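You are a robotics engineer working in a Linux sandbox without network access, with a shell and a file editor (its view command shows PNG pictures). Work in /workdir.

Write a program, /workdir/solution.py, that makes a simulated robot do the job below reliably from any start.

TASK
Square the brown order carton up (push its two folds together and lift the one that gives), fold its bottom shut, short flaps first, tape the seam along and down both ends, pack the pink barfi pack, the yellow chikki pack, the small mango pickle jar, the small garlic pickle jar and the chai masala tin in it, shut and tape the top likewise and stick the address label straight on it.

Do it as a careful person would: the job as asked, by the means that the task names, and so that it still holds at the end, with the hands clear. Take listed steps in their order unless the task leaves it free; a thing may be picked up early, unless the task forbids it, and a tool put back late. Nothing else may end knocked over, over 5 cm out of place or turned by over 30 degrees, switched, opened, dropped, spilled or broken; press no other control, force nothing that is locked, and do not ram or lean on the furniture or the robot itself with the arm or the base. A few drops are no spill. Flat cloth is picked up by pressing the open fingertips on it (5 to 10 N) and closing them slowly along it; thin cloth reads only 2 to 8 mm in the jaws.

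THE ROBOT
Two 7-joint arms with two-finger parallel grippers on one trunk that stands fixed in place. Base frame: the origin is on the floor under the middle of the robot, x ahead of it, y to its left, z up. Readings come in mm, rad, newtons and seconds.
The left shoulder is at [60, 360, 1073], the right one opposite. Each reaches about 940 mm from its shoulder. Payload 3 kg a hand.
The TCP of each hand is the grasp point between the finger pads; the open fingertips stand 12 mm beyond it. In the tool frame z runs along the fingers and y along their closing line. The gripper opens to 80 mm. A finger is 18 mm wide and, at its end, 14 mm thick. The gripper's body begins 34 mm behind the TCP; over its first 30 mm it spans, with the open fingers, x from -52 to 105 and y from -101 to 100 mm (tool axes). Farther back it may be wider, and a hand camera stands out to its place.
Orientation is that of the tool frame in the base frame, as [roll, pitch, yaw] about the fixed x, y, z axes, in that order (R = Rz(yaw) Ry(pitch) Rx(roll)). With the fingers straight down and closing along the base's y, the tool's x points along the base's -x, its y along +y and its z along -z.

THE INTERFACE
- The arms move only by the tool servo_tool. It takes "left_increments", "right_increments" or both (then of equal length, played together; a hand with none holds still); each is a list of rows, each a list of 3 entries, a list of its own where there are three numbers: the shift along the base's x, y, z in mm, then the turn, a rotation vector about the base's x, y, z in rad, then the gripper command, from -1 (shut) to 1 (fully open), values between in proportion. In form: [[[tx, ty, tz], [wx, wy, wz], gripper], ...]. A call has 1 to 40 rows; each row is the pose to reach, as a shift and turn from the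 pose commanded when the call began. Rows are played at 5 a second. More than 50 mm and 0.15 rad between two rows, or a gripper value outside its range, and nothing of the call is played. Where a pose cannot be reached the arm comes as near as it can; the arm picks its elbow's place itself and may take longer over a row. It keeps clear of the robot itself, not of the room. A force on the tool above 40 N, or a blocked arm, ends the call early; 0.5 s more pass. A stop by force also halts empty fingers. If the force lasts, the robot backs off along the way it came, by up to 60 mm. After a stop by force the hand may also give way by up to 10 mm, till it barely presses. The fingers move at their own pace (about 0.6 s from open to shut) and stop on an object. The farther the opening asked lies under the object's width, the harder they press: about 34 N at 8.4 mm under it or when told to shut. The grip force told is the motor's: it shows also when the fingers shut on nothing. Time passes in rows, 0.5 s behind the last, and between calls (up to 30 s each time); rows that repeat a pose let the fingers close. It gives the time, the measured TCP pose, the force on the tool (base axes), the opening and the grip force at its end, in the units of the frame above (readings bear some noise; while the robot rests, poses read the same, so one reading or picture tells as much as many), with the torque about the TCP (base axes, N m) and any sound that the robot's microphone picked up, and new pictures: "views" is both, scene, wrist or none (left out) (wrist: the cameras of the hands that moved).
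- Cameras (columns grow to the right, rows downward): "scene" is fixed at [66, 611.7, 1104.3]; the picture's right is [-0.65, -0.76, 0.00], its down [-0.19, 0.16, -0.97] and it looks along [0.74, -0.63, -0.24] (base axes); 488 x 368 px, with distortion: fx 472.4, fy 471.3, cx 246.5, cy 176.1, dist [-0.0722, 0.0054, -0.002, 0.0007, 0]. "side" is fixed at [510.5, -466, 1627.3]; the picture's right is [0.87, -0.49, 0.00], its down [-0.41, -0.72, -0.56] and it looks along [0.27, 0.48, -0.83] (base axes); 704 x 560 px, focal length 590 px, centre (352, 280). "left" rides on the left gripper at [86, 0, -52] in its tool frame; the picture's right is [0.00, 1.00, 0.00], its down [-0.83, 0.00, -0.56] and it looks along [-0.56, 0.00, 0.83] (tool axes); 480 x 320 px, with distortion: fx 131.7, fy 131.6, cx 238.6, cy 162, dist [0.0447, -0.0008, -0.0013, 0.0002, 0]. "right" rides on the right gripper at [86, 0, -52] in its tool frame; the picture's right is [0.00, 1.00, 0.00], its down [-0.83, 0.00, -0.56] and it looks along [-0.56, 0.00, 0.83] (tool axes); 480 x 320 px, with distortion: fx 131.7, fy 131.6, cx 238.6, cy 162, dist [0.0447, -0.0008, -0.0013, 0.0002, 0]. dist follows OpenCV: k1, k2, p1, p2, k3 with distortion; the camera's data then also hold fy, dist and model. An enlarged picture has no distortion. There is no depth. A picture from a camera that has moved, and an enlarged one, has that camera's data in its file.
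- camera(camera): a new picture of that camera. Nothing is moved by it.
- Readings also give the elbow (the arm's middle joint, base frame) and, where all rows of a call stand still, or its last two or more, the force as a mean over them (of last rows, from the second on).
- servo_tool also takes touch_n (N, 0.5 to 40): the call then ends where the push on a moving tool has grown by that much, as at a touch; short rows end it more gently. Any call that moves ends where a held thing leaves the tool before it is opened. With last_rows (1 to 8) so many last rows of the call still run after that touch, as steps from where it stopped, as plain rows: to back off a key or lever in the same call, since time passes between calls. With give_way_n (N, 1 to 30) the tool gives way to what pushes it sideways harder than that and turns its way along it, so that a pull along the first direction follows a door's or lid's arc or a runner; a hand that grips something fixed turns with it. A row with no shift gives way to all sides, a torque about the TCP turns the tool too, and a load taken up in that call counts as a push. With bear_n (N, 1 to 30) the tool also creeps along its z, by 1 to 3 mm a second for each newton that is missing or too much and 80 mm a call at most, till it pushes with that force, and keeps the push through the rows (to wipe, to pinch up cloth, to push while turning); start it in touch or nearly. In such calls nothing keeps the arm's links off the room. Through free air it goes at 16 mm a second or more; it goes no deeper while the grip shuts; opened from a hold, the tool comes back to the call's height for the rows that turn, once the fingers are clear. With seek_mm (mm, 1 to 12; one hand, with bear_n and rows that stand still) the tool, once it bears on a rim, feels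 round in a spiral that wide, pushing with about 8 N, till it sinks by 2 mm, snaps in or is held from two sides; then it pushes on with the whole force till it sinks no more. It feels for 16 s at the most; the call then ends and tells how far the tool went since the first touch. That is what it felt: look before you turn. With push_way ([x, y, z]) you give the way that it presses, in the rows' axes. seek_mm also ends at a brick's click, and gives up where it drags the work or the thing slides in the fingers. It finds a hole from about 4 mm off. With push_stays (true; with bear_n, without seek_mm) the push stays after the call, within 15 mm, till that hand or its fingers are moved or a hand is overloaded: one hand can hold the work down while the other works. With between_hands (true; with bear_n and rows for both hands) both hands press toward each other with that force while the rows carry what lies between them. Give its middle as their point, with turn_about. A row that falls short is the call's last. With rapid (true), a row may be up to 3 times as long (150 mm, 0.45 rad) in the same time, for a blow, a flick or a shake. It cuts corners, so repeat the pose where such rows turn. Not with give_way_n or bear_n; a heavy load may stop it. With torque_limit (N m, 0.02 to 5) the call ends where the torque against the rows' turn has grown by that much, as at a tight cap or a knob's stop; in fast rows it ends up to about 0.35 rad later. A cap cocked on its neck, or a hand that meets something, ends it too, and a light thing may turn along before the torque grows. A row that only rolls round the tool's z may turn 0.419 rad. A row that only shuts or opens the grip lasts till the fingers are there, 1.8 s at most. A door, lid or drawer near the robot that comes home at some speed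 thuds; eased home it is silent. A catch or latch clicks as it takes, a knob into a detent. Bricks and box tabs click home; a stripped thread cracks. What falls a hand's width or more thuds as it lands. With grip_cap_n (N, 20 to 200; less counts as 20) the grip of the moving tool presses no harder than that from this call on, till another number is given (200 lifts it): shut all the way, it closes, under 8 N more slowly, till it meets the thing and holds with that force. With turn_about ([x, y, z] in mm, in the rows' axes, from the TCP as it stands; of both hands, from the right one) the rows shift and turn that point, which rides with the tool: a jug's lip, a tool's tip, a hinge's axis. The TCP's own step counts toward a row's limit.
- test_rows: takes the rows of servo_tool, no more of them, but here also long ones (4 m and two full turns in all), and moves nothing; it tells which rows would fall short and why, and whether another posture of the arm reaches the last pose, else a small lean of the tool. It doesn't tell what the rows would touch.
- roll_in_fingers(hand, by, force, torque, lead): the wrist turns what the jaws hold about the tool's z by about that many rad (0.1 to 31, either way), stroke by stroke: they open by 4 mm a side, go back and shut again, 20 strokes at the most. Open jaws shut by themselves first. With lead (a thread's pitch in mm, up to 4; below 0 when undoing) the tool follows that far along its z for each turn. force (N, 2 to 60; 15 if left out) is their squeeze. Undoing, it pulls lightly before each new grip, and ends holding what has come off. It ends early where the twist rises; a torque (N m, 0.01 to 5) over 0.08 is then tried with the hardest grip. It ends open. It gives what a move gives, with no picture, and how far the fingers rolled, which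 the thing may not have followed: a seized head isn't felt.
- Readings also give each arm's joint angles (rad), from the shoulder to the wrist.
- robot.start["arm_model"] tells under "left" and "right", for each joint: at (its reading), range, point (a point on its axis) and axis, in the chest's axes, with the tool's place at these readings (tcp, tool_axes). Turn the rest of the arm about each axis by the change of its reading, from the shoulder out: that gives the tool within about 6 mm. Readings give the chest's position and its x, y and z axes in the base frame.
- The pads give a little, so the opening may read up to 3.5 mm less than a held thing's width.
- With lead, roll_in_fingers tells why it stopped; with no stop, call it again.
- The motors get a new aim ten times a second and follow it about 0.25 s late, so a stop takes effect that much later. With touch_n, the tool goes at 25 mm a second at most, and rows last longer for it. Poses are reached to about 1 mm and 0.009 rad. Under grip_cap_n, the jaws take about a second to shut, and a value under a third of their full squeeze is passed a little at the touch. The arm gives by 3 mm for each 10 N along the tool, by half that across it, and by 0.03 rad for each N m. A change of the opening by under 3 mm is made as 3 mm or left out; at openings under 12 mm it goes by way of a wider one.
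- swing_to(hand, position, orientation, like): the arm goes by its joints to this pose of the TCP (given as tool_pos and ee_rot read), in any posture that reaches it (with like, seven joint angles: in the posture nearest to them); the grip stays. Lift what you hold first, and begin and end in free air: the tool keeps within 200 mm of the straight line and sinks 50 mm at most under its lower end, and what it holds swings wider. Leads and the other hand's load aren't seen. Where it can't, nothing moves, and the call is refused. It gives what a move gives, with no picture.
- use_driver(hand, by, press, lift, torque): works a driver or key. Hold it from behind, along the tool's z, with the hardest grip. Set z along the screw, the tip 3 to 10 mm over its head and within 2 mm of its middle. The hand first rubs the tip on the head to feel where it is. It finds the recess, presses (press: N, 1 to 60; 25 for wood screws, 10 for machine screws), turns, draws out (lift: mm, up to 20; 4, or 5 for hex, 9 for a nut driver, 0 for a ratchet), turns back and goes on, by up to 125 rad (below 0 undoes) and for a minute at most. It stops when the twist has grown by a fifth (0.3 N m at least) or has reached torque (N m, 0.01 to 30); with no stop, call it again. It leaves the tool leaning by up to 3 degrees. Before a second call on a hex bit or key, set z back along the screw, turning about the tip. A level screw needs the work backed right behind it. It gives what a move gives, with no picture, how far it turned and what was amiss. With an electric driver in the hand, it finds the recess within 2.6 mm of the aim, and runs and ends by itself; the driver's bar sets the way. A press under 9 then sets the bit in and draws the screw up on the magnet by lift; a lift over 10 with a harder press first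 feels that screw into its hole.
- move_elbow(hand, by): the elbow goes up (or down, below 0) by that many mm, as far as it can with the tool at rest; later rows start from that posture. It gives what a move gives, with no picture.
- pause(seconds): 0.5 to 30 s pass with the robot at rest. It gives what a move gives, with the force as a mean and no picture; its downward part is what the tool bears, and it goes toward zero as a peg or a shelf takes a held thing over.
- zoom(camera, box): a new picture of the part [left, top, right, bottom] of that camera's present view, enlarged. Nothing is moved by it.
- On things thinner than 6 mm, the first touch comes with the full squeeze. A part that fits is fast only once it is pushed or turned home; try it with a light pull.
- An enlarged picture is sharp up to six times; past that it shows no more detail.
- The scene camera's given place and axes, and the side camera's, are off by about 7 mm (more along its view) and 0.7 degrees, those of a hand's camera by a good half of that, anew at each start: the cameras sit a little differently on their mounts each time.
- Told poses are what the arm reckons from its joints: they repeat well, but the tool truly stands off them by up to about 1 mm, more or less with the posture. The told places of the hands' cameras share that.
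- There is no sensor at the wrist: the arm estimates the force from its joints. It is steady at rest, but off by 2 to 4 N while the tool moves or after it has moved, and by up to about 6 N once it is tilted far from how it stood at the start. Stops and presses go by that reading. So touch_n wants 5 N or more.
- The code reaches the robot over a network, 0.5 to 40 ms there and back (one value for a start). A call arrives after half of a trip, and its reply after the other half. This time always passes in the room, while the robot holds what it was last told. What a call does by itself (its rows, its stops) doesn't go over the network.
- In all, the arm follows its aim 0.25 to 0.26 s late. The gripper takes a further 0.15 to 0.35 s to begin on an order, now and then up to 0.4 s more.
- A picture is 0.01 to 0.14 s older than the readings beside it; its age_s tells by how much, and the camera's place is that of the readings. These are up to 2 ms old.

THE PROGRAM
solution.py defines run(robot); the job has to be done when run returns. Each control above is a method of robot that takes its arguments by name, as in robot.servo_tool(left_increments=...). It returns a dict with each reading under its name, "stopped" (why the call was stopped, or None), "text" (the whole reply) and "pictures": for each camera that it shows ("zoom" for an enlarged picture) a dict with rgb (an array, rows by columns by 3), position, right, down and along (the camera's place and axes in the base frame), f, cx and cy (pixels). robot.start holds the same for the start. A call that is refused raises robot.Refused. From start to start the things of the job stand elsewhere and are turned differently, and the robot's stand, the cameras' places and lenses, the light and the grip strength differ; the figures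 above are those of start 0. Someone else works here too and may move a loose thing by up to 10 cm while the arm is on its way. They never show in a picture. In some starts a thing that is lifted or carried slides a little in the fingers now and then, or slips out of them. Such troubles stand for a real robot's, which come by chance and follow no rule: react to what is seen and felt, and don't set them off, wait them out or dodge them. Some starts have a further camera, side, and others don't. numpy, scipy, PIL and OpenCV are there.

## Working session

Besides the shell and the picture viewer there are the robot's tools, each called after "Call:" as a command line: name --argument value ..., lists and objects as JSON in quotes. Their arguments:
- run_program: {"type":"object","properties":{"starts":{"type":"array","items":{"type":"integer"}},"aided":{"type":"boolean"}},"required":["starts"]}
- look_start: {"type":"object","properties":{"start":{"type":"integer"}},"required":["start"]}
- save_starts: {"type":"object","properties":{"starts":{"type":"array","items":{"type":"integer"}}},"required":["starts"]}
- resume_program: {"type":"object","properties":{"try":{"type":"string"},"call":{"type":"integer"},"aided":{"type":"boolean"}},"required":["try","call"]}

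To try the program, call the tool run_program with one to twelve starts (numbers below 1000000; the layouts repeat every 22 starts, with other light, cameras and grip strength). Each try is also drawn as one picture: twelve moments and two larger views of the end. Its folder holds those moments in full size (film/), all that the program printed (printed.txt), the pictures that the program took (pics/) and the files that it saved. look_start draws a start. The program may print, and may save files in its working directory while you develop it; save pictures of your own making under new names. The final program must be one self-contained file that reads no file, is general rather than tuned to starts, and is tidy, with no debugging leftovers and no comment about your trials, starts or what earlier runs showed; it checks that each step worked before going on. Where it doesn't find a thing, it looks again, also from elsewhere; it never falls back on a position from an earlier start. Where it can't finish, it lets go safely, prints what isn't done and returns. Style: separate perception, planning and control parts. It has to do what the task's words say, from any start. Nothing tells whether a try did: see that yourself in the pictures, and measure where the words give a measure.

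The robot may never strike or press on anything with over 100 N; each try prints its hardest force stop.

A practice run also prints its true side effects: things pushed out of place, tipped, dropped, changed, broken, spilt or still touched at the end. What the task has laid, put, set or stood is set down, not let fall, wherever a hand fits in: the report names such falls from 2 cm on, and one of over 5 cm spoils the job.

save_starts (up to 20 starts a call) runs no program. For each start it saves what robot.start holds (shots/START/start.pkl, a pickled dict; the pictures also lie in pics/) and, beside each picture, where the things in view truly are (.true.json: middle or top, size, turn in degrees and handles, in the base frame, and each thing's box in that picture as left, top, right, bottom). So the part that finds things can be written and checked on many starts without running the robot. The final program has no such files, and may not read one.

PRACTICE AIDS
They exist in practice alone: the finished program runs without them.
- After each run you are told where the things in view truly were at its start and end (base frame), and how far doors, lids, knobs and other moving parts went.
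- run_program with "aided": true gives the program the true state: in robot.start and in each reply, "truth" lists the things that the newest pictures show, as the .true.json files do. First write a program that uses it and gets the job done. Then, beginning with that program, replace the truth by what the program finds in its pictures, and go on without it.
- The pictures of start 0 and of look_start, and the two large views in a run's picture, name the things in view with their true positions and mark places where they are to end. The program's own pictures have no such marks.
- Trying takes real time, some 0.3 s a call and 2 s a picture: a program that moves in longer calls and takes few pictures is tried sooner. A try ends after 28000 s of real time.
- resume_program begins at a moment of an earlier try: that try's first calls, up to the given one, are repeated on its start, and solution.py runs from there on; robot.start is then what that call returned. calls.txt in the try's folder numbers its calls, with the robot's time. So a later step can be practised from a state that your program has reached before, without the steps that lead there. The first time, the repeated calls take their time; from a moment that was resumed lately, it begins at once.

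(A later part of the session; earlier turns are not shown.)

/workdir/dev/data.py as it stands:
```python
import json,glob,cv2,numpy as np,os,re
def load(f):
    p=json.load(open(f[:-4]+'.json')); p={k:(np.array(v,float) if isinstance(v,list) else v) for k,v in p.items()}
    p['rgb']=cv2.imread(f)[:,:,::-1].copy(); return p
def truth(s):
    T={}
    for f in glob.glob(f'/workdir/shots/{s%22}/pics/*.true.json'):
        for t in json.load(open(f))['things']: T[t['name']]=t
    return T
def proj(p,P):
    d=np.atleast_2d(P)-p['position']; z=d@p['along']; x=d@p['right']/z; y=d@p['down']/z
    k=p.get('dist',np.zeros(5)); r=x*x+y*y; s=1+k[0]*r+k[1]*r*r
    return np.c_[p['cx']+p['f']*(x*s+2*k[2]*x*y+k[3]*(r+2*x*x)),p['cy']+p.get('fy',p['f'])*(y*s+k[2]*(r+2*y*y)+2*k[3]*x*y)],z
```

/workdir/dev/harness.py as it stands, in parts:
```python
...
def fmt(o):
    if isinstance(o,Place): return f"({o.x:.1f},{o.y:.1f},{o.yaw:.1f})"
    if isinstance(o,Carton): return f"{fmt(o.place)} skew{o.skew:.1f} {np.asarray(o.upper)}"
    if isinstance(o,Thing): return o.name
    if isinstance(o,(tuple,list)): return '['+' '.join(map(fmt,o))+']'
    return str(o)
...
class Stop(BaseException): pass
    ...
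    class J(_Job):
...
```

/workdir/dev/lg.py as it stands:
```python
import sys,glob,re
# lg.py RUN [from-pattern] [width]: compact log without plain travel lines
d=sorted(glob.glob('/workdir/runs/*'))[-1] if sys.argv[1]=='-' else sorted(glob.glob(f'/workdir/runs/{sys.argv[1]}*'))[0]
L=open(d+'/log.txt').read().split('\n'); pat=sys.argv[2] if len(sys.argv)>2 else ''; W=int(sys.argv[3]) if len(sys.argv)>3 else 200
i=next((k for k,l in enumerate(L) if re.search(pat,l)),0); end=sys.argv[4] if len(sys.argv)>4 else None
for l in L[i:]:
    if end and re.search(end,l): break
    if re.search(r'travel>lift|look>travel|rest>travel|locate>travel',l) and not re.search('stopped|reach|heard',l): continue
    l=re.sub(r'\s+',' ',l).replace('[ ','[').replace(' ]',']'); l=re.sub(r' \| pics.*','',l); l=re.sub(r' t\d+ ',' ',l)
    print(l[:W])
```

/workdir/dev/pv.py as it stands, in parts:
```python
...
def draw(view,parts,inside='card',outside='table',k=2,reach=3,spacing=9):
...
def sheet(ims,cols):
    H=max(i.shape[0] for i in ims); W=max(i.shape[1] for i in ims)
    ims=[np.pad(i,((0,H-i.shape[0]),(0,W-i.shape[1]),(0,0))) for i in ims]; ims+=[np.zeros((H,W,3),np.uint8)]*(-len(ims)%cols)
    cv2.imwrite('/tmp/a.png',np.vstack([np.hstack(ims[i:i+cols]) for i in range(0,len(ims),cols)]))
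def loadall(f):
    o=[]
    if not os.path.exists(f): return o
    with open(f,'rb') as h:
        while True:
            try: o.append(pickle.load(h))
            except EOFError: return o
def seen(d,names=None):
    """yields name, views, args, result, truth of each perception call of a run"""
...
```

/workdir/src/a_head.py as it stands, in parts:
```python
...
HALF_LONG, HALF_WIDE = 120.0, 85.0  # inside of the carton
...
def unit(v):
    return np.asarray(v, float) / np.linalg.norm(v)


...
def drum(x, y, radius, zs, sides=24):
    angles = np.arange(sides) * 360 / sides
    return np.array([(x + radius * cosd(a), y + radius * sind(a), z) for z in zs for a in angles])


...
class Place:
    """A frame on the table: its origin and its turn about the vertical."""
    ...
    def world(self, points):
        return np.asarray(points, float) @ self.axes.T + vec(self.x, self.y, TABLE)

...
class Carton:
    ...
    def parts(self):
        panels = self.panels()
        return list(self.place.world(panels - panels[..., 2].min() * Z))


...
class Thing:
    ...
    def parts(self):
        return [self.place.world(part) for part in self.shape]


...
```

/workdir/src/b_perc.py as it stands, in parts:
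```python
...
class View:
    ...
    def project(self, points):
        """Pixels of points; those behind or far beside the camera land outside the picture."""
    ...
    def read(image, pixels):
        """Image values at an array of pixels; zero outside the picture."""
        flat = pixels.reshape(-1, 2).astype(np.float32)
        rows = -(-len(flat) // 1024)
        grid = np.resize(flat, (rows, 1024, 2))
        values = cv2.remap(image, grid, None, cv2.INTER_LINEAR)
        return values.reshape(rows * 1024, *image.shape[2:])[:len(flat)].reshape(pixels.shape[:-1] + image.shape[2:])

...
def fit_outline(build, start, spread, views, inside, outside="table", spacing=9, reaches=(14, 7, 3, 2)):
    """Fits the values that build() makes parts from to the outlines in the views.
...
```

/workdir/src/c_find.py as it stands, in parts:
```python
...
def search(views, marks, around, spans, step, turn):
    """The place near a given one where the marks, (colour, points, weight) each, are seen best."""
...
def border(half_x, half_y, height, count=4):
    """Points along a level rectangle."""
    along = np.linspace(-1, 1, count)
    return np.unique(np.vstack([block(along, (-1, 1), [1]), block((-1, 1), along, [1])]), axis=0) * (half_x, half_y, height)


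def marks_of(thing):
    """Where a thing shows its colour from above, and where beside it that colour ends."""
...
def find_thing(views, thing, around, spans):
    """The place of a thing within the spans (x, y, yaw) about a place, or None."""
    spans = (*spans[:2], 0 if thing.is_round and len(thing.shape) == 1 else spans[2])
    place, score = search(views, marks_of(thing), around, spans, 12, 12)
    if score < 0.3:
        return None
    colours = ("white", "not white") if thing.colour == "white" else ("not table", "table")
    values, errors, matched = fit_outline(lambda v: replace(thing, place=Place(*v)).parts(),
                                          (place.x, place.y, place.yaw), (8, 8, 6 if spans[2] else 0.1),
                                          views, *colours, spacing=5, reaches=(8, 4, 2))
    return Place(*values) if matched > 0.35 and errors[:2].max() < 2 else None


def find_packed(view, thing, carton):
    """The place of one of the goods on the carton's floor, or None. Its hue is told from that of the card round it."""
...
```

Call:
run_program --starts '[0,5,11,3]' --aided true

```text
start 0: the program ran to its end; ended at 1056 s after 463 calls; force stops 0; side effects: order tape gun is still touched; picture: runs/079_start0/film.png
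truly, at the start (base frame, mm): brown order carton middle [666.0, 41.0, 742.0], turned -91.0 degrees; pink barfi pack middle [820.0, 323.0, 758.0], turned 4.0 degrees; brown order carton inside top [622.0, 42.0, 828.0], turned -91.0 degrees; yellow chikki pack middle [874.0, 240.0, 755.0], turned 12.0 degrees; small mango pickle jar middle [638.0, 236.0, 761.0], turned -77.0 degrees; small garlic pickle jar middle [715.0, 328.0, 761.0], turned -95.0 degrees; chai masala tin middle [759.0, 214.0, 761.0], turned -94.0 degrees; address label middle [885.0, -272.0, 815.0], turned -120.0 degrees; brown order carton back bottom flap middle [569.0, -127.0, 752.0], turned to 0.0 degrees (shut 90.0, open 0.0); brown order carton right bottom flap middle [572.0, -162.0, 745.0], turned to -0.0 degrees (shut 90.0, open 0.0); brown order carton back wall middle [663.0, -129.0, 752.0], turned to 178.0 degrees (shut 90.0, open 0.0); brown order carton front bottom flap middle [573.0, 43.0, 742.0], turned to 0.0 degrees (shut 90.0, open 0.0); brown order carton right wall middle [662.0, -164.0, 745.0], turned to 2.0 degrees (shut 90.0, open 0.0); brown order carton left bottom flap middle [577.0, 78.0, 749.0], turned to 0.0 degrees (shut 90.0, open 0.0); brown order carton left wall middle [667.0, 76.0, 749.0], turned to 2.0 degrees (shut 90.0, open 0.0); brown order carton back top flap middle [757.0, -131.0, 752.0], turned to 0.0 degrees (shut 90.0, open 0.0)
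truly, at the end (base frame, mm): brown order carton middle [634.0, -138.0, 792.0], turned 156.0 degrees; pink barfi pack middle [763.0, -72.0, 765.0], turned -114.0 degrees; brown order carton inside top [669.0, -58.0, 748.0], turned 156.0 degrees; yellow chikki pack middle [681.0, -32.0, 758.0], turned -114.0 degrees; small mango pickle jar middle [649.0, -103.0, 765.0], turned 169.0 degrees; small garlic pickle jar middle [598.0, 7.0, 769.0], turned 147.0 degrees; chai masala tin middle [575.0, -47.0, 768.0], turned -33.0 degrees; address label middle [885.0, -272.0, 815.0], turned -120.0 degrees; red tape gun middle [861.0, -461.0, 1029.0], turned 5.0 degrees; brown order carton back top flap middle [690.0, -10.0, 869.0], turned to 52.8 degrees (shut 90.0, open 0.0); brown order carton front top flap middle [648.0, -106.0, 869.0], turned to 52.8 degrees (shut 90.0, open 0.0); brown order carton right top flap middle [597.0, -26.0, 841.0], turned to 87.6 degrees (shut 90.0, open 0.0); brown order carton right wall middle [558.0, -8.0, 792.0], turned to 89.8 degrees (shut 90.0, open 0.0); brown order carton left top flap middle [741.0, -90.0, 841.0], turned to 87.6 degrees (shut 90.0, open 0.0); brown order carton back wall middle [704.0, 21.0, 792.0], turned to 90.2 degrees (shut 90.0, open 0.0); brown order carton right bottom flap middle [597.0, -26.0, 745.0], turned to 89.8 degrees (shut 90.0, open 0.0)
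truly, parts that move: brown order carton back bottom flap turns from 90 (shut) to 0 (open) degrees: 0 at the start, -0.1 to 90.3 on the way, 90 at the end; brown order carton right bottom flap turns from 90 (shut) to 0 (open) degrees: -0 at the start, -0 to 116.5 on the way, 89.8 at the end; brown order carton back wall turns from 90 (shut) to 0 (open) degrees: 178 at the start, 47.4 to 178 on the way, 90.2 at the end; brown order carton front bottom flap turns from 90 (shut) to 0 (open) degrees: 0 at the start, -0.1 to 90.3 on the way, 90 at the end; brown order carton right wall turns from 90 (shut) to 0 (open) degrees: 2 at the start, 2 to 132.6 on the way, 89.8 at the end; brown order carton left bottom flap turns from 90 (shut) to 0 (open) degrees: 0 at the start, 0 to 116.1 on the way, 89.7 at the end; brown order carton left wall turns from 90 (shut) to 0 (open) degrees: 2 at the start, 2 to 132.6 on the way, 89.8 at the end; brown order carton back top flap turns from 90 (shut) to 0 (open) degrees: 0 at the start, -0.5 to 90.3 on the way, 52.8 at the end
Trouble in trying to pack the goods: the chai masala tin has been moved
Trouble in trying to pack the goods: the mango pickle jar isn't in the carton
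Trouble in trying to tape the top: a pose is out of reach
Trouble in trying to tape the top: a pose is out of reach
Trouble in trying to tape the top: a pose is out of reach
Trouble in trying to tape the top: a pose is out of reach
Not done: tape the top; stick the label on; smooth the label; bring the hands clear

start 5: the program ran to its end; ended at 847 s after 412 calls; force stops 0; side effects: none; picture: runs/079_start5/film.png
truly, at the start (base frame, mm): brown order carton middle [722.0, 62.0, 742.0], turned -87.0 degrees; pink barfi pack middle [788.0, 357.0, 758.0], turned 7.0 degrees; brown order carton inside top [678.0, 60.0, 828.0], turned -87.0 degrees; yellow chikki pack middle [899.0, 223.0, 755.0], turned -20.0 degrees; small mango pickle jar middle [659.0, 239.0, 761.0], turned -73.0 degrees; small garlic pickle jar middle [633.0, 341.0, 761.0], turned -88.0 degrees; chai masala tin middle [750.0, 252.0, 761.0], turned -93.0 degrees; address label middle [911.0, -274.0, 815.0], turned -82.0 degrees; brown order carton back bottom flap middle [637.0, -113.0, 752.0], turned to 0.0 degrees (shut 90.0, open 0.0); brown order carton right bottom flap middle [642.0, -147.0, 745.0], turned to -0.0 degrees (shut 90.0, open 0.0); brown order carton back wall middle [730.0, -108.0, 752.0], turned to 178.0 degrees (shut 90.0, open 0.0); brown order carton right wall middle [732.0, -143.0, 745.0], turned to 2.0 degrees (shut 90.0, open 0.0); brown order carton front bottom flap middle [628.0, 57.0, 742.0], turned to 0.0 degrees (shut 90.0, open 0.0); brown order carton left bottom flap middle [630.0, 92.0, 749.0], turned to 0.0 degrees (shut 90.0, open 0.0); brown order carton back top flap middle [824.0, -103.0, 752.0], turned to 0.0 degrees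 (shut 90.0, open 0.0); brown order carton right top flap middle [822.0, -139.0, 745.0], turned to -0.0 degrees (shut 90.0, open 0.0)
truly, at the end (base frame, mm): brown order carton middle [623.0, -141.0, 792.0], turned 155.0 degrees; pink barfi pack middle [752.0, -79.0, 765.0], turned -116.0 degrees; brown order carton inside top [660.0, -63.0, 748.0], turned 155.0 degrees; yellow chikki pack middle [673.0, -40.0, 758.0], turned -115.0 degrees; small mango pickle jar middle [588.0, 0.0, 769.0], turned 173.0 degrees; small garlic pickle jar middle [633.0, 341.0, 761.0], turned -88.0 degrees; chai masala tin middle [565.0, -50.0, 768.0], turned -28.0 degrees; address label middle [911.0, -274.0, 815.0], turned -82.0 degrees; brown order carton front top flap middle [623.0, -141.0, 886.0], turned to 0.9 degrees (shut 90.0, open 0.0); brown order carton right top flap middle [548.0, -11.0, 882.0], turned to -0.8 degrees (shut 90.0, open 0.0); brown order carton back top flap middle [696.0, 16.0, 886.0], turned to 1.0 degrees (shut 90.0, open 0.0); red tape gun middle [728.0, -470.0, 769.0], turned 10.0 degrees; brown order carton left top flap middle [771.0, -115.0, 882.0], turned to -1.5 degrees (shut 90.0, open 0.0); brown order carton right wall middle [549.0, -11.0, 792.0], turned to 89.7 degrees (shut 90.0, open 0.0); brown order carton back wall middle [696.0, 16.0, 792.0], turned to 90.3 degrees (shut 90.0, open 0.0)
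truly, parts that move: brown order carton back bottom flap turns from 90 (shut) to 0 (open) degrees: 0 at the start, -0.1 to 90.3 on the way, 90 at the end; brown order carton right bottom flap turns from 90 (shut) to 0 (open) degrees: -0 at the start, -0 to 115.6 on the way, 89.7 at the end; brown order carton back wall turns from 90 (shut) to 0 (open) degrees: 178 at the start, 46.9 to 178 on the way, 90.3 at the end; brown order carton right wall turns from 90 (shut) to 0 (open) degrees: 2 at the start, 2 to 133.1 on the way, 89.7 at the end; brown order carton front bottom flap turns from 90 (shut) to 0 (open) degrees: 0 at the start, -0.1 to 90.3 on the way, 90 at the end; brown order carton left bottom flap turns from 90 (shut) to 0 (open) degrees: 0 at the start, 0 to 116.4 on the way, 89.7 at the end; brown order carton back top flap turns from 90 (shut) to 0 (open) degrees: 0 at the start, -0.8 to 4.1 on the way, 1 at the end; brown order carton right top flap turns from 90 (shut) to 0 (open) degrees: -0 at the start, -0.8 to 0.2 on the way, -0.8 at the end
Trouble in trying to pack the goods: the garlic pickle jar isn't to be seen
Trouble in trying to pack the goods: the garlic pickle jar isn't to be seen
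Trouble in trying to pack the goods: the garlic pickle jar isn't to be seen
Trouble in trying to pack the goods: the garlic pickle jar isn't to be seen
Not done: pack the goods; fold the top's short flaps; fold the top's long flaps; tape the top; stick the label on; smooth the label; bring the hands clear

start 11: the program ran to its end; ended at 1094 s after 462 calls; force stops 0; side effects: none; picture: runs/079_start11/film.png
truly, at the start (base frame, mm): brown order carton middle [696.0, 47.0, 742.0], turned -92.0 degrees; pink barfi pack middle [760.0, 356.0, 758.0], turned 24.0 degrees; brown order carton inside top [651.0, 49.0, 828.0], turned -92.0 degrees; yellow chikki pack middle [857.0, 216.0, 755.0], turned 0.0 degrees; small mango pickle jar middle [651.0, 247.0, 761.0], turned -72.0 degrees; small garlic pickle jar middle [603.0, 350.0, 761.0], turned -116.0 degrees; chai masala tin middle [763.0, 227.0, 761.0], turned -79.0 degrees; address label middle [799.0, -324.0, 815.0], turned -89.0 degrees; brown order carton back wall middle [689.0, -122.0, 752.0], turned to 178.0 degrees (shut 90.0, open 0.0); brown order carton back bottom flap middle [595.0, -118.0, 752.0], turned to 0.0 degrees (shut 90.0, open 0.0); brown order carton right bottom flap middle [597.0, -154.0, 745.0], turned to -0.0 degrees (shut 90.0, open 0.0); brown order carton back top flap middle [782.0, -126.0, 752.0], turned to 0.0 degrees (shut 90.0, open 0.0); brown order carton left bottom flap middle [607.0, 86.0, 749.0], turned to 0.0 degrees (shut 90.0, open 0.0); brown order carton front bottom flap middle [602.0, 51.0, 742.0], turned to 0.0 degrees (shut 90.0, open 0.0); brown order carton left wall middle [697.0, 82.0, 749.0], turned to 2.0 degrees (shut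 90.0, open 0.0); label feeder middle [825.0, -323.0, 777.0], turned -89.0 degrees
truly, at the end (base frame, mm): brown order carton middle [637.0, -136.0, 792.0], turned 156.0 degrees; pink barfi pack middle [767.0, -66.0, 765.0], turned -115.0 degrees; brown order carton inside top [672.0, -56.0, 748.0], turned 156.0 degrees; yellow chikki pack middle [684.0, -30.0, 758.0], turned -114.0 degrees; small mango pickle jar middle [599.0, 8.0, 769.0], turned 173.0 degrees; small garlic pickle jar middle [652.0, -100.0, 765.0], turned 130.0 degrees; chai masala tin middle [577.0, -44.0, 768.0], turned -15.0 degrees; address label middle [799.0, -324.0, 815.0], turned -89.0 degrees; red tape gun middle [747.0, -457.0, 769.0], turned 1.0 degrees; label feeder middle [825.0, -323.0, 777.0], turned -89.0 degrees; brown order carton back top flap middle [690.0, -16.0, 843.0], turned to 90.3 degrees (shut 90.0, open 0.0); brown order carton back wall middle [707.0, 23.0, 792.0], turned to 90.2 degrees (shut 90.0, open 0.0); brown order carton left top flap middle [744.0, -89.0, 839.0], turned to 90.0 degrees (shut 90.0, open 0.0); brown order carton right top flap middle [600.0, -24.0, 839.0], turned to 90.0 degrees (shut 90.0, open 0.0); brown order carton front top flap middle [654.0, -96.0, 843.0], turned to 90.2 degrees (shut 90.0, open 0.0); leaflet middle [1065.0, 13.0, 873.0], turned -104.0 degrees
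truly, parts that move: brown order carton back wall turns from 90 (shut) to 0 (open) degrees: 178 at the start, 47.4 to 178 on the way, 90.2 at the end; brown order carton back bottom flap turns from 90 (shut) to 0 (open) degrees: 0 at the start, -0.1 to 90.3 on the way, 90 at the end; brown order carton right bottom flap turns from 90 (shut) to 0 (open) degrees: -0 at the start, -0 to 115.7 on the way, 89.7 at the end; brown order carton back top flap turns from 90 (shut) to 0 (open) degrees: 0 at the start, 0 to 90.3 on the way, 90.3 at the end; brown order carton left bottom flap turns from 90 (shut) to 0 (open) degrees: 0 at the start, 0 to 116.3 on the way, 89.7 at the end; brown order carton front bottom flap turns from 90 (shut) to 0 (open) degrees: 0 at the start, -0.1 to 90.3 on the way, 90 at the end; brown order carton left wall turns from 90 (shut) to 0 (open) degrees: 2 at the start, 2 to 132.6 on the way, 89.8 at the end; brown order carton front top flap turns from 90 (shut) to 0 (open) degrees: 0 at the start, 0 to 90.3 on the way, 90.2 at the end
Trouble in trying to tape the top: a pose is out of reach
Trouble in trying to tape the top: a pose is out of reach
Trouble in trying to tape the top: a pose is out of reach
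Trouble in trying to tape the top: a pose is out of reach
Not done: tape the top; stick the label on; smooth the label; bring the hands clear

start 3: the program ran to its end; ended at 138 s after 64 calls; force stops 0; side effects: none; picture: runs/079_start3/film.png
truly, at the start (base frame, mm): brown order carton middle [736.0, 10.0, 742.0], turned -104.0 degrees; pink barfi pack middle [796.0, 378.0, 758.0], turned 12.0 degrees; brown order carton inside top [693.0, 21.0, 828.0], turned -104.0 degrees; yellow chikki pack middle [874.0, 189.0, 755.0], turned -6.0 degrees; small mango pickle jar middle [633.0, 222.0, 761.0], turned -82.0 degrees; small garlic pickle jar middle [653.0, 340.0, 761.0], turned -106.0 degrees; chai masala tin middle [745.0, 268.0, 761.0], turned -88.0 degrees; address label middle [888.0, -275.0, 815.0], turned -95.0 degrees; brown order carton back wall middle [695.0, -155.0, 752.0], turned to 178.0 degrees (shut 90.0, open 0.0); brown order carton back bottom flap middle [604.0, -132.0, 752.0], turned to 0.0 degrees (shut 90.0, open 0.0); brown order carton right wall middle [686.0, -189.0, 745.0], turned to 2.0 degrees (shut 90.0, open 0.0); brown order carton right bottom flap middle [599.0, -167.0, 745.0], turned to -0.0 degrees (shut 90.0, open 0.0); brown order carton back top flap middle [786.0, -178.0, 752.0], turned to 0.0 degrees (shut 90.0, open 0.0); brown order carton right top flap middle [774.0, -211.0, 745.0], turned to -0.0 degrees (shut 90.0, open 0.0); brown order carton front bottom flap middle [645.0, 32.0, 742.0], turned to 0.0 degrees (shut 90.0, open 0.0); brown order carton left wall middle [745.0, 44.0, 749.0], turned to 2.0 degrees (shut 90.0, open 0.0)
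truly, at the end (base frame, mm): brown order carton middle [743.0, 40.0, 742.0], turned -104.0 degrees; pink barfi pack middle [796.0, 378.0, 758.0], turned 12.0 degrees; brown order carton inside top [699.0, 51.0, 828.0], turned -104.0 degrees; yellow chikki pack middle [874.0, 189.0, 755.0], turned -6.0 degrees; small mango pickle jar middle [633.0, 222.0, 761.0], turned -82.0 degrees; small garlic pickle jar middle [653.0, 340.0, 761.0], turned -106.0 degrees; chai masala tin middle [745.0, 268.0, 761.0], turned -88.0 degrees; address label middle [888.0, -275.0, 815.0], turned -95.0 degrees; brown order carton back top flap middle [797.0, -131.0, 820.0], turned to 0.1 degrees (shut 90.0, open 0.0); brown order carton back wall middle [706.0, -109.0, 820.0], turned to 154.1 degrees (shut 90.0, open 0.0); brown order carton right top flap middle [782.0, -173.0, 779.0], turned to 0.0 degrees (shut 90.0, open 0.0); brown order carton right wall middle [695.0, -152.0, 779.0], turned to 25.9 degrees (shut 90.0, open 0.0); brown order carton back bottom flap middle [615.0, -86.0, 820.0], turned to 0.1 degrees (shut 90.0, open 0.0); label feeder middle [914.0, -277.0, 777.0], turned -95.0 degrees; brown order carton right bottom flap middle [608.0, -130.0, 779.0], turned to -0.0 degrees (shut 90.0, open 0.0); brown order carton left bottom flap middle [666.0, 105.0, 783.0], turned to 0.0 degrees (shut 90.0, open 0.0)
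truly, parts that move: brown order carton back wall turns from 90 (shut) to 0 (open) degrees: 178 at the start, 94.9 to 178 on the way, 154.1 at the end; brown order carton back bottom flap turns from 90 (shut) to 0 (open) degrees: 0 at the start, 0 to 0.1 on the way, 0.1 at the end; brown order carton right wall turns from 90 (shut) to 0 (open) degrees: 2 at the start, 2 to 85.1 on the way, 25.9 at the end; brown order carton right bottom flap turns from 90 (shut) to 0 (open) degrees: -0 at the start, -0 to -0 on the way, -0 at the end; brown order carton back top flap turns from 90 (shut) to 0 (open) degrees: 0 at the start, 0 to 0.1 on the way, 0.1 at the end; brown order carton right top flap turns from 90 (shut) to 0 (open) degrees: -0 at the start, -0 to 0.1 on the way, 0 at the end; brown order carton front bottom flap turns from 90 (shut) to 0 (open) degrees: 0 at the start, 0 to 0 on the way, 0 at the end; brown order carton left wall turns from 90 (shut) to 0 (open) degrees: 2 at the start, 2 to 85.1 on the way, 25.9 at the end
Trouble in trying to square the carton up: a pose is out of reach
Trouble in trying to square the carton up: a pose is out of reach
Trouble in trying to square the carton up: a pose is out of reach
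Trouble in trying to square the carton up: a pose is out of reach
Not done: square the carton up; stand it on its top; fold the bottom's short flaps; turn it to the work place; fold the bottom's long flaps; tape the bottom; tip it on its end; stand it upright; pack the goods; fold the top's short flaps; fold the top's long flaps; tape the top; stick the label on; smooth the label; bring the hands clear
```

```bash
cd /workdir/dev; python3 lg.py 079_start3 "^#3[0-9] " 250 | head -40; echo ------; python3 lg.py 079_start0 "== 16" 250 | head -30
```

```text
#30 g>square_up l[751.9 71.9 759.9] F[0.6 3.6 0.6] w48.0 r[675.5 -234. 915.2] F[-3.5 -4.4 2.6] w48.0 
#31 g>square_up l[755.6 85.9 762.5] F[-0.9 2.7 0.5] w48.0 r[683.6 -202.6 909.3] F[-1.8 -5.6 1.1] w48.0 
#32 g>square_up r[683.5 -204.2 878.7] F[-3.2 -6.3 0.6] w48.0 
#33 g>square_up r[684. -204.6 864.6] F[-2.5 -7.2 4.2] w48.0 
#34 g>square_up l[728.3 -22.8 944.3] F[1. 0.7 -0.4] w48.0 
#35 g>square_up l[727.8 -23.6 924.8] F[-0.4 0.6 0.] w48.0 
#36 g>square_up r[659.5 -299.4 921.4] F[-0.1 0. -0.6] w48.0 
#37 g>square_up l[754.9 84.3 884.1] F[-0.9 0.5 -0.1] w48.0 
#38 square_up>wait l[754.8 84.3 884.1] F[-1.1 0.6 0.1] w48.0 r[659.7 -299.2 921.5] F[0.5 0.5 -0.3] w48.0 
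#39 g>square_up l[727.7 -23.6 943.8] F[-0.2 0.1 -0.2] w48.0 
 find_carton -> None | C[743.0, 40.0, 742.0]y-104.0t0 in[699.0, 51.0, 828.0]y-104.0 bwa=154 lwa=26 rwa=26
#44 look>travel l[633.2 30.5 1134.2] F[-0.4 0.2 0.6] w48.0 r[778. -185.3 1127.2] F[-0.2 -1.4 -1.3] w48.0 right hand out of reach, approached as far as the arm can: row 4 (row 4: the arm is stretched; short by 14.0 mm and 0.087 rad)
!! a pose is out of reach
#45 let_go>wait l[632.9 30.3 1134.8] F[0.2 -0.1 0.5] w48.0 r[778.1 -184.1 1127.6] F[-2.3 -2.4 -1.] w48.0 
#46 let_go>grip l[633. 30.3 1134.8] F[0.2 -0.1 0.5] w58.0 g0.1 
#47 _run_code>let_go l[629.2 34.2 1148.8] F[-1. -0.7 0.1] w58.0 
#48 let_go>grip r[778.1 -184.2 1127.7] F[-0.5 -2.9 -1.] w58.0 g0.2 
#49 _run_code>let_go r[777.6 -185.6 1130.4] F[-1.9 -2. -0.7] w58.0 right hand out of reach, approached as far as the arm can: row 1 (row 1: the arm is stretched; short by 4.0 mm and 0.0 rad)
#50 let_go>wait l[629.3 34. 1148.7] F[-1.6 -0.7 -0.9] w58.0 r[777.5 -185.7 1130.5] F[-2.5 -2.6 -0.5] w58.0 
#51 let_go>grip l[629.3 34.1 1148.7] F[-1.6 -0.8 -0.9] w68.0 g0.0 
#52 _run_code>let_go l[626.6 38. 1162.5] F[-0.5 1. -0.3] w68.0 
#53 let_go>grip r[777.6 -185.6 1130.5] F[-1.7 -1.4 0.2] w68.0 g0.0 
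#54 _run_code>let_go r[776.8 -186.9 1133.8] F[-1.1 -1.6 -0.5] w68.0 right hand out of reach, approached as far as the arm can: row 1 (row 1: the arm is stretched; short by 4.0 mm and 0.0 rad)
#55 let_go>wait l[626.7 38.1 1162.6] F[-0.6 0.9 0.1] w68.0 r[776.7 -187.1 1133.6] F[-1.2 -0.6 -1.1] w68.0 
#56 let_go>grip l[626.7 38.1 1163.] F[-1.1 0. 1.] w78.0 g0.0 
#57 _run_code>let_go l[624. 41.6 1177.] F[0.8 -0.2 0.] w78.0 
#58 let_go>grip r[776.7 -187.2 1133.6] F[-0.6 -0.8 -0.8] w78.0 g0.1 
#59 _run_code>let_go r[776.2 -188.8 1136.6] F[-2.1 -2.5 -1.1] w78.0 right hand out of reach, approached as far as the arm can: row 1 (row 1: the arm is stretched; short by 5.0 mm and 0.0 rad)
#60 let_go>wait l[624. 41.6 1177.1] F[0.8 -0.1 0.] w78.0 r[776.2 -188.7 1136.3] F[-2. -2.5 -1.1] w78.0 
#61 let_go>grip l[624. 41.6 1177.1] F[0.9 -0.2 0.] w78.0 g0.1 
#62 _run_code>let_go l[620.7 45.7 1191.8] F[0.1 -0.1 -0.4] w78.0 
#63 let_go>grip r[776.2 -188.7 1136.3] F[-2. -2.5 -1.1] w78.0 g0.1 
#64 _run_code>let_go r[775.5 -190. 1139.5] F[-1.3 -1.3 0.6] w78.0 right hand out of reach, approached as far as the arm can: row 1 (row 1: the arm is stretched; short by 4.0 mm and 0.0 rad)
== end #64 t138

------
== 16 tape the top #428 t998
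#430 tape>travel l[596.9 -25.1 939.7] F[0.2 -0.6 -0.9] w79.8 
#431 tape>hold_down l[597.3 -25.8 866.1] F[-0.6 -1.5 9.3] w79.4 
#432 hold_down>bear l[597.3 -26. 856.2] F[-7.7 2.3 26.] w78.7 
 find_carton -> (668.3,-57.6,-24.5) skew88.9 [90. 90. 90. 97.8] | C[634.0, -138.0, 792.0]y156.0t90 in[669.0, -58.0, 748.0]y156.0 rtof=90 rwa=90 btof=90 ftof=90 rbof=90 bwa=90 bbof=90 fbof=90
 find_thing tape gun -> (815.0,-485.9,5.1) |
#441 approach>travel r[822.7 -485.6 836.8] F[0.8 1.1 -1.7] w51.8 
 find_thing tape gun -> (812.7,-486.6,4.9) | [861.0, -464.0, 769.0]y5.0t0
#443 take_gun>descend r[823.1 -485.8 767.5] F[0.4 -1.9 -2.6] w51.8 
#444 take_gun>grip r[823.5 -484.9 767.3] F[0.3 -1.5 -2.9] w26.7 g0.1 
#445 tape>take_gun r[840.5 -483.4 767.3] F[-1.3 0. -0.4] w26.7 
#446 seize>grip r[839.9 -483.1 767.8] F[-0.5 -0.1 0.6] w21.9 g33.8 M[-0.01, 0.07, 0.0] 
#447 tape>take_gun r[839.1 -483.4 974.] F[-1.1 0.1 -6.3] w21.9 M[-0.16, 0.25, 0.04] right hand out of reach, approached as far as the arm can: row 11 (row 11: joint 1 at its end (1 is at the shoulder); short by 5.0 mm and 0.0 rad)
!! a pose is out of reach
#448 let_go>wait l[597.8 -26.3 856.2] F[-5.3 0.2 25.4] w78.9 r[839.2 -483.1 973.9] F[-0.2 -0.3 -6.5] w21.9 M[-0.16, 0.27, 0.09] 
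#449 let_go>grip l[597.8 -26.3 856.2] F[-5.4 0.2 25.4] w78.9 g0.0 
#450 _run_code>let_go l[597.7 -25.9 861.3] F[1.7 -4.7 5.6] w80.0 
#451 let_go>lift l[596.6 -25.4 901.7] F[0.7 -0.7 0.9] w79.8 r[838.6 -483.3 987.2] F[-0.4 -1. -6.2] w21.9 M[-0.06, 0.29, -0.02] right hand out of reach, approached as far as the arm can: row 3 (row 3: joint 1 at its end (1 is at the shoulder); short b
#452 let_go>wait l[596.7 -25.2 901.7] F[0.1 -1. 0.6] w79.8 r[838.1 -482.7 987.7] F[-0.2 0.3 -5.9] w21.9 M[-0.1, 0.25, -0.02] 
#453 let_go>grip l[596.7 -25.2 901.7] F[0.1 -1.1 0.7] w79.8 g0.1 
#454 _run_code>let_go l[596.7 -25.5 916.8] F[0.3 -0.3 -0.7] w79.8 
#455 let_go>lift l[596.8 -25.8 959.7] F[0.2 -1.5 -1.1] w79.8 r[836.8 -482.4 1004.6] F[-0.6 0. -5.9] w21.9 M[-0.12, 0.15, -0.13] right hand out of reach, approached as far as the arm can: row 3 (row 3: joint 1 at its end (1 is at the shoulder); short 
#456 let_go>wait l[597. -25.4 959.5] F[0.1 -1.4 -1.] w79.8 r[836.7 -482.4 1004.4] F[-0.6 0.2 -5.8] w21.9 M[-0.12, 0.16, -0.13] 
#457 let_go>grip l[597. -25.4 959.5] F[0.2 -1.4 -1.1] w79.8 g0.2 
#458 _run_code>let_go l[597.1 -25. 974.6] F[-0.7 -0.7 0.7] w79.8 
#459 let_go>lift l[596.6 -25.6 1003.3] F[0.9 -1.5 -1.4] w79.8 r[834.6 -481.6 1016.2] F[-0.4 0. -7.3] w21.9 M[-0.05, 0.27, -0.14] right hand out of reach, approached as far as the arm can: row 2 (row 2: joint 1 at its end (1 is at the shoulder); short
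#460 let_go>wait l[596.6 -25.6 1003.3] F[1. -1.3 -1.3] w79.8 r[834.7 -481.4 1016.1] F[-0.3 0. -7.5] w21.9 M[-0.04, 0.27, -0.15] 
#461 let_go>grip l[596.6 -25.6 1003.3] F[0.8 -1.3 -1.3] w79.8 g0.1 
#462 _run_code>let_go l[596.6 -25.8 1018.5] F[-0.7 -0.8 -1.] w79.8 
#463 let_go>lift l[596.6 -25.3 1032.2] F[-1. -0.2 -1.6] w79.8 r[834.1 -481. 1027.4] F[-0.3 -1.1 -6.2] w21.9 M[-0.05, 0.22, -0.04] right hand out of reach, approached as far as the arm can: row 1 (row 1: joint 1 at its end (1 is at the shoulder); shor
```

```bash
cd /workdir/dev; python3 lg.py 079_start11 "== 16" 330 | grep -m3 -B3 "reach"; python3 - <<'EOF'
from pv import *
import pickle
st=pickle.load(open('/workdir/shots/0/start.pkl','rb'))
for h in ('left','right'):
    m=st['arm_model'][h]; J=m['joints'] if isinstance(m,dict) and 'joints' in m else m
    print(h,[j['range'] for j in J] if isinstance(J,list) else J.keys())
for r in ('079_start0','079_start11'):
    L={int(l.split()[0][1:]):l for l in open(f'/workdir/runs/{r}/log.txt') if l.startswith('#')}
    print(r); lastl=lastr=None
    for n,s,ql,qr in loadall(f'/workdir/runs/{r}/q.pk'):
        if 'rest>travel' in L[n]:
            h='l' if ' l[' in L[n] else 'r'; q=np.array(ql if h=='l' else qr)
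            if h=='r' and (lastr is None or abs(q-lastr).max()>.15): print(n,h,q.round(2).tolist()); lastr=q
            if h=='l' and (lastl is None or abs(q-lastl).max()>.15): print(n,h,q.round(2).tolist()); lastl=q
        if 'take_gun' in L[n] and 'tape>' in L[n]: print(n,'gun',np.round(qr,2).tolist())
EOF
cat kin.py | head -50
```

```text
#447 set_down>release r[718.8 -474.7 767.4] F[2.2 0.9 -3.5] w21.8 M[-0.17, 0.19, 0.12] 
#448 release>grip r[718.7 -474.7 766.5] F[1.5 -0.2 0.1] w51.9 g0.1 
#449 put_back>set_down r[717.8 -475.3 836.7] F[1.6 0.9 -1.5] w51.9 
#450 travel>lift l[805.9 175.4 1030.6] F[1.2 2.9 0.3] w80.0 r[717.5 -474.1 1023.4] F[2.1 -0.7 -0.8] w51.9 left hand out of reach, approached as far as the arm can: row 5 (row 5: the arm is stretched; short by 9.0 mm and 0.0 rad)
!! a pose is out of reach
#451 let_go>wait l[806.1 174.8 1030.6] F[1.9 1.3 -0.7] w80.0 r[717.7 -474.3 1023.] F[2.6 -0.3 -1.] w51.9 
#452 let_go>grip l[806.1 174.8 1030.7] F[2.1 1.3 -0.9] w80.0 g0.1 
#453 _run_code>let_go l[805.1 178.4 1036.4] F[1.8 2.8 0.3] w80.0 left hand out of reach, approached as far as the arm can: row 2 (row 2: the arm is stretched; short by 8.0 mm and 0.0 rad)
left dict_keys(['at', 'range', 'point', 'axis', 'slides', 'tcp', 'tool_axes'])
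right dict_keys(['at', 'range', 'point', 'axis', 'slides', 'tcp', 'tool_axes'])
079_start0
17 l [0.26, -0.26, -0.13, 2.33, -0.03, 1.07, -1.41]
75 r [-0.42, -0.29, 0.35, 2.34, 0.11, 1.07, -1.7]
137 gun [-0.17, 1.26, 0.03, 0.82, -0.04, 1.06, -0.23]
139 gun [-0.17, 1.03, 0.03, 0.61, -0.03, 1.51, -0.24]
200 r [-2.03, 0.56, 2.11, 2.32, -0.52, 1.19, -1.2]
217 l [-0.01, -0.26, 0.13, 2.33, 0.04, 1.07, -1.47]
368 l [0.97, -0.37, -0.78, 2.32, -0.29, 1.1, -1.22]
373 r [-1.15, -0.52, 0.99, 2.32, 0.47, 1.17, -1.99]
384 l [0.46, -0.27, -0.31, 2.33, -0.1, 1.07, -1.37]
394 r [-2.14, 0.49, 2.19, 2.33, -0.43, 1.15, -1.27]
418 l [1.03, -0.39, -0.83, 2.32, -0.32, 1.12, -1.19]
445 gun [-2.86, -1.72, 1.57, 0.73, 1.68, 1.46, -0.54]
447 gun [-2.87, -1.4, 1.6, 0.72, 1.43, 1.68, -0.53]
079_start11
17 l [0.29, -0.26, -0.15, 2.33, -0.04, 1.07, -1.41]
75 r [-0.4, -0.28, 0.33, 2.34, 0.11, 1.07, -1.71]
137 gun [-0.24, 0.82, 0.07, 1.68, -0.08, 0.65, -0.14]
139 gun [-0.24, 0.43, 0.09, 1.62, -0.04, 1.1, -0.16]
202 r [-2.02, 0.57, 2.11, 2.32, -0.52, 1.19, -1.2]
343 r [-1.16, -0.52, 1.0, 2.32, 0.48, 1.17, -2.0]
347 l [0.57, -0.28, -0.42, 2.33, -0.13, 1.08, -1.34]
357 r [-2.13, 0.49, 2.18, 2.32, -0.43, 1.14, -1.28]
381 l [0.87, -0.34, -0.7, 2.32, -0.24, 1.1, -1.25]
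408 gun [-2.56, -1.16, 2.22, 1.59, 1.08, 0.98, -0.73]
410 gun [-2.43, -0.84, 1.92, 1.56, 0.8, 1.33, -0.62]
RESUME=None
exec(open('/workdir/dev/base.py').read())
_S=pickle.load(open('/workdir/shots/0/start.pkl','rb'))
def _rod(a,t):
    K=np.array([[0,-a[2],a[1]],[a[2],0,-a[0]],[-a[1],a[0],0]]); return np.eye(3)+np.sin(t)*K+(1-np.cos(t))*K@K
class Arm:
    def __init__(s,h):
        m=_S['arm_model'][h]; s.h=h; c=V(0,0,1073)
        s.at=np.array(m['at']); s.lim=np.array(m['range']); s.pt=np.array(m['point'])+c; s.ax=np.array([unit(a) for a in m['axis']])
        s.tcp=np.array(m['tcp'])+c; s.R0=np.array(m['tool_axes']).T; u,_,v=np.linalg.svd(s.R0); s.R0=u@v
    def fk(s,q):
        R=np.eye(3); t=np.zeros(3); P=[];A=[]
        for i in range(7):
            p=R@s.pt[i]+t; a=R@s.ax[i]; P.append(p); A.append(a)
            M=_rod(a,q[i]-s.at[i]); R=M@R; t=M@(t-p)+p
        return R@s.tcp+t,R@s.R0,np.array(P),np.array(A)
    def ik(s,p,R,q,n=40,pull=0.):
        q=np.array(q,float); mid=s.lim.mean(1); half=(s.lim[:,1]-s.lim[:,0])/2
        for it in range(n):
            t,M,P,A=s.fk(q); e=np.r_[(p-t)/300,rv(R@M.T)]
            if np.linalg.norm(e)<1e-4 and (it>0 or not pull): break
            J=np.vstack([np.cross(A,t-P).T/300,A.T]); x=(q-mid)/half
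            w=1/(1+(np.abs(x)>.8)*30*(np.abs(x)-.8)**1*5); Jw=J*w
            G=Jw.T@np.linalg.inv(Jw@J.T+1e-4*np.eye(6)); d=G@e
            if pull and it<n-6: d+=(np.eye(7)-np.linalg.pinv(J)@J)@(-pull*x**5)
            d*=min(1,.3/np.abs(d).max()); q=np.clip(q+d,s.lim[:,0],s.lim[:,1])
        t,M,_,_=s.fk(q); return q,np.linalg.norm(np.r_[p-t,300*rv(R@M.T)])
    def margin(s,q): return np.minimum(q-s.lim[:,0],s.lim[:,1]-q)
    def sols(s,p,R,n=30,seed=0):
        rg=np.random.default_rng(seed); o=[]
        for k in range(n):
            q,e=s.ik(p,R,s.at if k==0 else rg.uniform(s.lim[:,0],s.lim[:,1])*V(.5,.7,.6,1,1,1,1),60)
            if e<1: o.append(q)
        return o
    def spheres(s,q,w=0):
        t,M,P,A=s.fk(q); S=[]
        def seg(a,b,r,n):
            for k in np.linspace(0,1,n): S.append((*(a+(b-a)*k),r))
        sg=-1 if s.h=='left' else 1; W=P[4]; f=unit(A[4]*np.sign(A[4]@(W-P[3]))); c=sg*A[5]
        seg(P[0],P[2],65,5); seg(P[3]-A[3]*50,P[3]+A[3]*50,62,3); seg(W-f*384,W-f*240,60,3)
        seg(W-f*220+c*45,W-f*130+c*80,42,3); seg(W-f*100+c*82,W+c*78,42,4); seg(W+c*40,W-c*5,48,2)
        z=M[:,2]; seg(W,t-z*210,46,3); seg(t-z*265,t-z*150,45,4)
        return np.array(S),hand_pts(w)@M.T+t
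def _box(x,y,h,d=12):
    g=[np.linspace(a,b,max(2,int(np.ceil((b-a)/d))+1)) for a,b in(x,y,h)]
    G=np.array(np.meshgrid(*g,indexing='ij')).reshape(3,-1).T
    k=np.zeros(len(G),bool)
    for i,(a,b) in enumerate((x,y,h)): k|=(G[:,i]==a)|(G[:,i]==b)
    return G[k]*V(1,1,-1)
_H=np.vstack([_box((-19,19),(-100,100),(34,108)),_box((-52,-29),(-17,17),(44,80)),[(x,y,-h) for x,h in((100,51),(113,70),(93,84),(80,64),(60,78),(40,88)) for y in(-12,12)],_box((-20,20),(-88,-40),(112,150),20),_box((-6,6),(44,103),(108,126),20),
```

```bash
cd /workdir/dev; grep -h "find_thing garlic" ../runs/079_start5/log.txt | head -7 | cut -c1-150; grep -h -B3 "!! the chai" ../runs/079_start0/log.txt | cut -c1-170; grep -h "find_thing chai\|find_packed" ../runs/079_start0/log.txt | cut -c1-150; echo; grep -h "find_thing" ../runs/079_start11/log.txt | cut -c1-130 | tail -22
```

```text
  find_thing garlic pickle jar -> (631.2,341.0,0.0) | [633.0, 341.0, 761.0]y-88.0t0 | pics [11, 12, 14, 15] 0.2s
  find_thing garlic pickle jar -> None | [633.0, 341.0, 761.0]y-88.0t0 | pics [322] 0.0s
  find_thing garlic pickle jar -> None | [633.0, 341.0, 761.0]y-88.0t0 | pics [325] 0.0s
  find_thing garlic pickle jar -> None | [633.0, 341.0, 761.0]y-88.0t0 | pics [328] 0.0s
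  find_thing garlic pickle jar -> None | [633.0, 341.0, 761.0]y-88.0t0 | pics [330] 0.0s
  find_thing garlic pickle jar -> None | [633.0, 341.0, 761.0]y-88.0t0 | pics [332] 0.0s
  find_thing garlic pickle jar -> None | [633.0, 341.0, 761.0]y-88.0t0 | pics [346] 0.0s
#208 t530 travel>lift l[692.9 212.6 990.1] F[ 0.2  0.2 -2.1] w75.9 
#209 t532 locate>travel l[669.6 141.1 906.9] F[-0.7  0.6 -1.5] w75.9 
  find_thing chai masala tin -> (737.0,146.1,0.0) | [736.0, 147.0, 761.0]y-98.0t0 | pics [210] 0.0s
!! the chai masala tin has been moved
  find_thing chai masala tin -> (759.6,213.0,0.0) | [759.0, 214.0, 761.0]y-94.0t0 | pics [11, 12, 14, 15] 0.2s
  find_thing chai masala tin -> (759.6,213.0,0.0) | [759.0, 214.0, 761.0]y-94.0t0 | pics [202] 0.0s
  find_thing chai masala tin -> None | [736.0, 147.0, 761.0]y-98.0t0 | pics [204] 0.0s
  find_thing chai masala tin -> (736.3,140.9,0.0) | [736.0, 147.0, 761.0]y-98.0t0 | pics [207] 0.0s
  find_thing chai masala tin -> (737.0,146.1,0.0) | [736.0, 147.0, 761.0]y-98.0t0 | pics [210] 0.0s
  find_thing chai masala tin -> (736.6,146.4,0.0) | [736.0, 147.0, 761.0]y-98.0t0 | pics [224] 0.0s
  find_thing chai masala tin -> (734.3,147.1,0.0) | [736.0, 147.0, 761.0]y-98.0t0 | pics [226] 0.0s
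  find_packed chai masala tin -> (568.6,-54.9,65.3) | [570.0, -51.0, 768.0]y-33.0t0 | pics [249] 0.0s
  find_packed garlic pickle jar -> (586.7,1.5,65.3) | [593.0, 3.0, 769.0]y147.0t0 | pics [277] 0.0s
  find_packed barfi pack -> (755.5,-78.7,65.0) | [759.0, -77.0, 765.0]y-115.0t0 | pics [305] 0.0s
  find_packed chikki pack -> (677.8,-36.6,73.2) | [677.0, -37.0, 758.0]y-115.0t0 | pics [339] 0.0s
  find_packed mango pickle jar -> None | [645.0, -108.0, 765.0]y168.0t0 | pics [361] 0.0s
  find_packed mango pickle jar -> (599.5,41.2,65.1) | [645.0, -108.0, 765.0]y168.0t0 | pics [375] 0.0s
  find_packed mango pickle jar -> (641.7,-100.4,65.1) | [645.0, -108.0, 765.0]y168.0t0 | pics [382] 0.0s

  find_thing barfi pack -> (760.4,355.6,24.5) | [760.0, 356.0, 758.0]y24.0t0 | pics [11, 12, 14, 15] 0.7s
  find_thing chikki pack -> (857.3,216.0,0.1) | [857.0, 216.0, 755.0]y0.0t0 | pics [11, 12, 14, 15] 0.7s
  find_thing garlic pickle jar -> (602.4,350.1,-0.0) | [603.0, 350.0, 761.0]y-116.0t0 | pics [11, 12, 14, 15] 0.2s
  find_thing tape gun -> (695.5,-475.2,0.7) | [743.0, -458.0, 769.0]y1.0t0 | pics [11, 12, 14, 15] 0.4s
  find_thing address label -> (799.1,-323.2,1.2) | [799.0, -324.0, 815.0]y-89.0t0 | pics [11, 12, 14, 15] 0.3s
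  find_thing tape gun -> (696.2,-475.2,1.0) |  | pics [128, 131] 0.1s
  find_thing tape gun -> (696.4,-475.7,0.9) | [743.0, -458.0, 769.0]y1.0t0 | pics [134] 0.0s
  find_thing chai masala tin -> (762.2,227.3,0.0) | [763.0, 227.0, 761.0]y-79.0t0 | pics [204] 0.0s
  find_thing chai masala tin -> (759.4,227.3,0.0) | [763.0, 227.0, 761.0]y-79.0t0 | pics [206] 0.0s
  find_thing mango pickle jar -> (650.0,247.4,0.0) | [651.0, 247.0, 761.0]y-72.0t0 | pics [232] 0.0s
  find_thing mango pickle jar -> (649.7,247.1,0.0) | [651.0, 247.0, 761.0]y-72.0t0 | pics [234] 0.0s
  find_thing barfi pack -> (759.3,356.5,24.5) | [760.0, 356.0, 758.0]y24.0t0 | pics [260] 0.0s
  find_thing barfi pack -> (758.7,356.1,24.7) | [760.0, 356.0, 758.0]y24.0t0 | pics [262] 0.0s
  find_thing chikki pack -> (856.2,216.8,0.3) | [857.0, 216.0, 755.0]y0.0t0 | pics [288] 0.0s
  find_thing chikki pack -> None | [857.0, 216.0, 755.0]y0.0t0 | pics [290] 0.0s
  find_thing chikki pack -> (855.9,217.0,0.2) | [857.0, 216.0, 755.0]y0.0t0 | pics [293] 0.0s
  find_thing chikki pack -> (759.9,220.9,-0.0) | [761.0, 220.0, 755.0]y0.0t0 | pics [304] 0.0s
  find_thing chikki pack -> (759.8,220.8,0.5) | [761.0, 220.0, 755.0]y0.0t0 | pics [306] 0.0s
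  find_thing garlic pickle jar -> (601.3,351.2,-0.0) | [603.0, 350.0, 761.0]y-116.0t0 | pics [326] 0.0s
  find_thing garlic pickle jar -> (604.8,350.9,-0.0) | [603.0, 350.0, 761.0]y-116.0t0 | pics [328] 0.0s
  find_thing tape gun -> (698.8,-474.9,0.8) |  | pics [399, 402] 0.1s
  find_thing tape gun -> (698.9,-475.6,0.7) | [745.0, -458.0, 769.0]y1.0t0 | pics [405] 0.0s
```

```bash
cd /workdir/dev; cat > t10.py <<'EOF'
from pv import *
ims=[]
for name,views,a,r,T in seen('/workdir/runs/079_start5',['find_thing']):
    if views[0].call in(322,):
        th=a[0]; p,s=search(views,marks_of(th),a[1],(*a[2][:2],0),12,12); print(fmt(p),s)
        v=views[0]; th.place=Place(633,341,0); ims.append(draw(v,th.parts(),'not table','table',2,3,5)[100:500,200:800])
        x=v.read(v.tint,v.project(drum(633,341,20,[783],12))); print(np.degrees(np.arctan2(x[:,1],x[:,0])).round(),np.hypot(*x.T).round(2).tolist(),v.camera.cast.tolist())
        print(fit_outline(lambda q: replace(th, place=Place(*q)).parts(),(p.x,p.y,0),(8,8,.1),views,'not table','table',spacing=5,reaches=(8,4,2)))
for name,views,a,r,T in seen('/workdir/runs/079_start0',['find_packed']):
    if views[0].call in(361,375,382):
        v=views[0]; c=a[1]; find_packed(v,a[0],c)
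        if v.call==361: ims.append(cv2.resize(np.hstack([v.rgb[40:220,150:330,::-1],np.repeat(v.maps['orange'][40:220,150:330,None]*255,3,2)]).astype(np.uint8),None,fx=2,fy=2))
        card=np.median(v.read(v.tint,v.project(c.place.world(border(HALF_LONG,HALF_WIDE,80,9)))),axis=0)
        x=v.read(v.tint,v.project(drum(645,-108,20,[787],12))); print(card.tolist(),(x@unit((-card[1],card[0]))).round(2).tolist(),np.hypot(*x.T).mean())
sheet(ims,2)
EOF
python3 t10.py
```

```text
(635.2,333.0,0.0) 0.26170771952392585
[-1. -1.  2.  3.  5.  4.  4.  3.  3.  2.  1. -0.] [0.8100000023841858, 0.75, 0.6299999952316284, 0.4399999976158142, 0.36000001430511475, 0.3799999952316284, 0.4099999964237213, 0.4099999964237213, 0.4300000071525574, 0.5699999928474426, 0.7200000286102295, 0.7699999809265137] [-0.0006044673919677612, 0.0021615409851074296]
(array([630.5, 340.8,   0. ]), array([0.3, 0.3, 0.1]), np.float64(1.0))
[0.2665945887565613, -0.35195833444595337] [-0.03, -0.01, 0.08, 0.1, 0.12, 0.09, 0.04, -0.02, -0.08, -0.07, -0.1, -0.03] 0.8798957
[0.2768186926841736, -0.368962824344635] [-0.01, -0.01, 0.07, 0.13, 0.13, 0.09, 0.03, -0.01, -0.05, -0.08, -0.13, -0.02] 0.89310026
[0.2556791603565216, -0.37495702505111694] [0.04, 0.04, 0.11, 0.16, 0.15, 0.13, 0.09, 0.02, -0.02, -0.05, -0.04, 0.04] 0.8920457
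```

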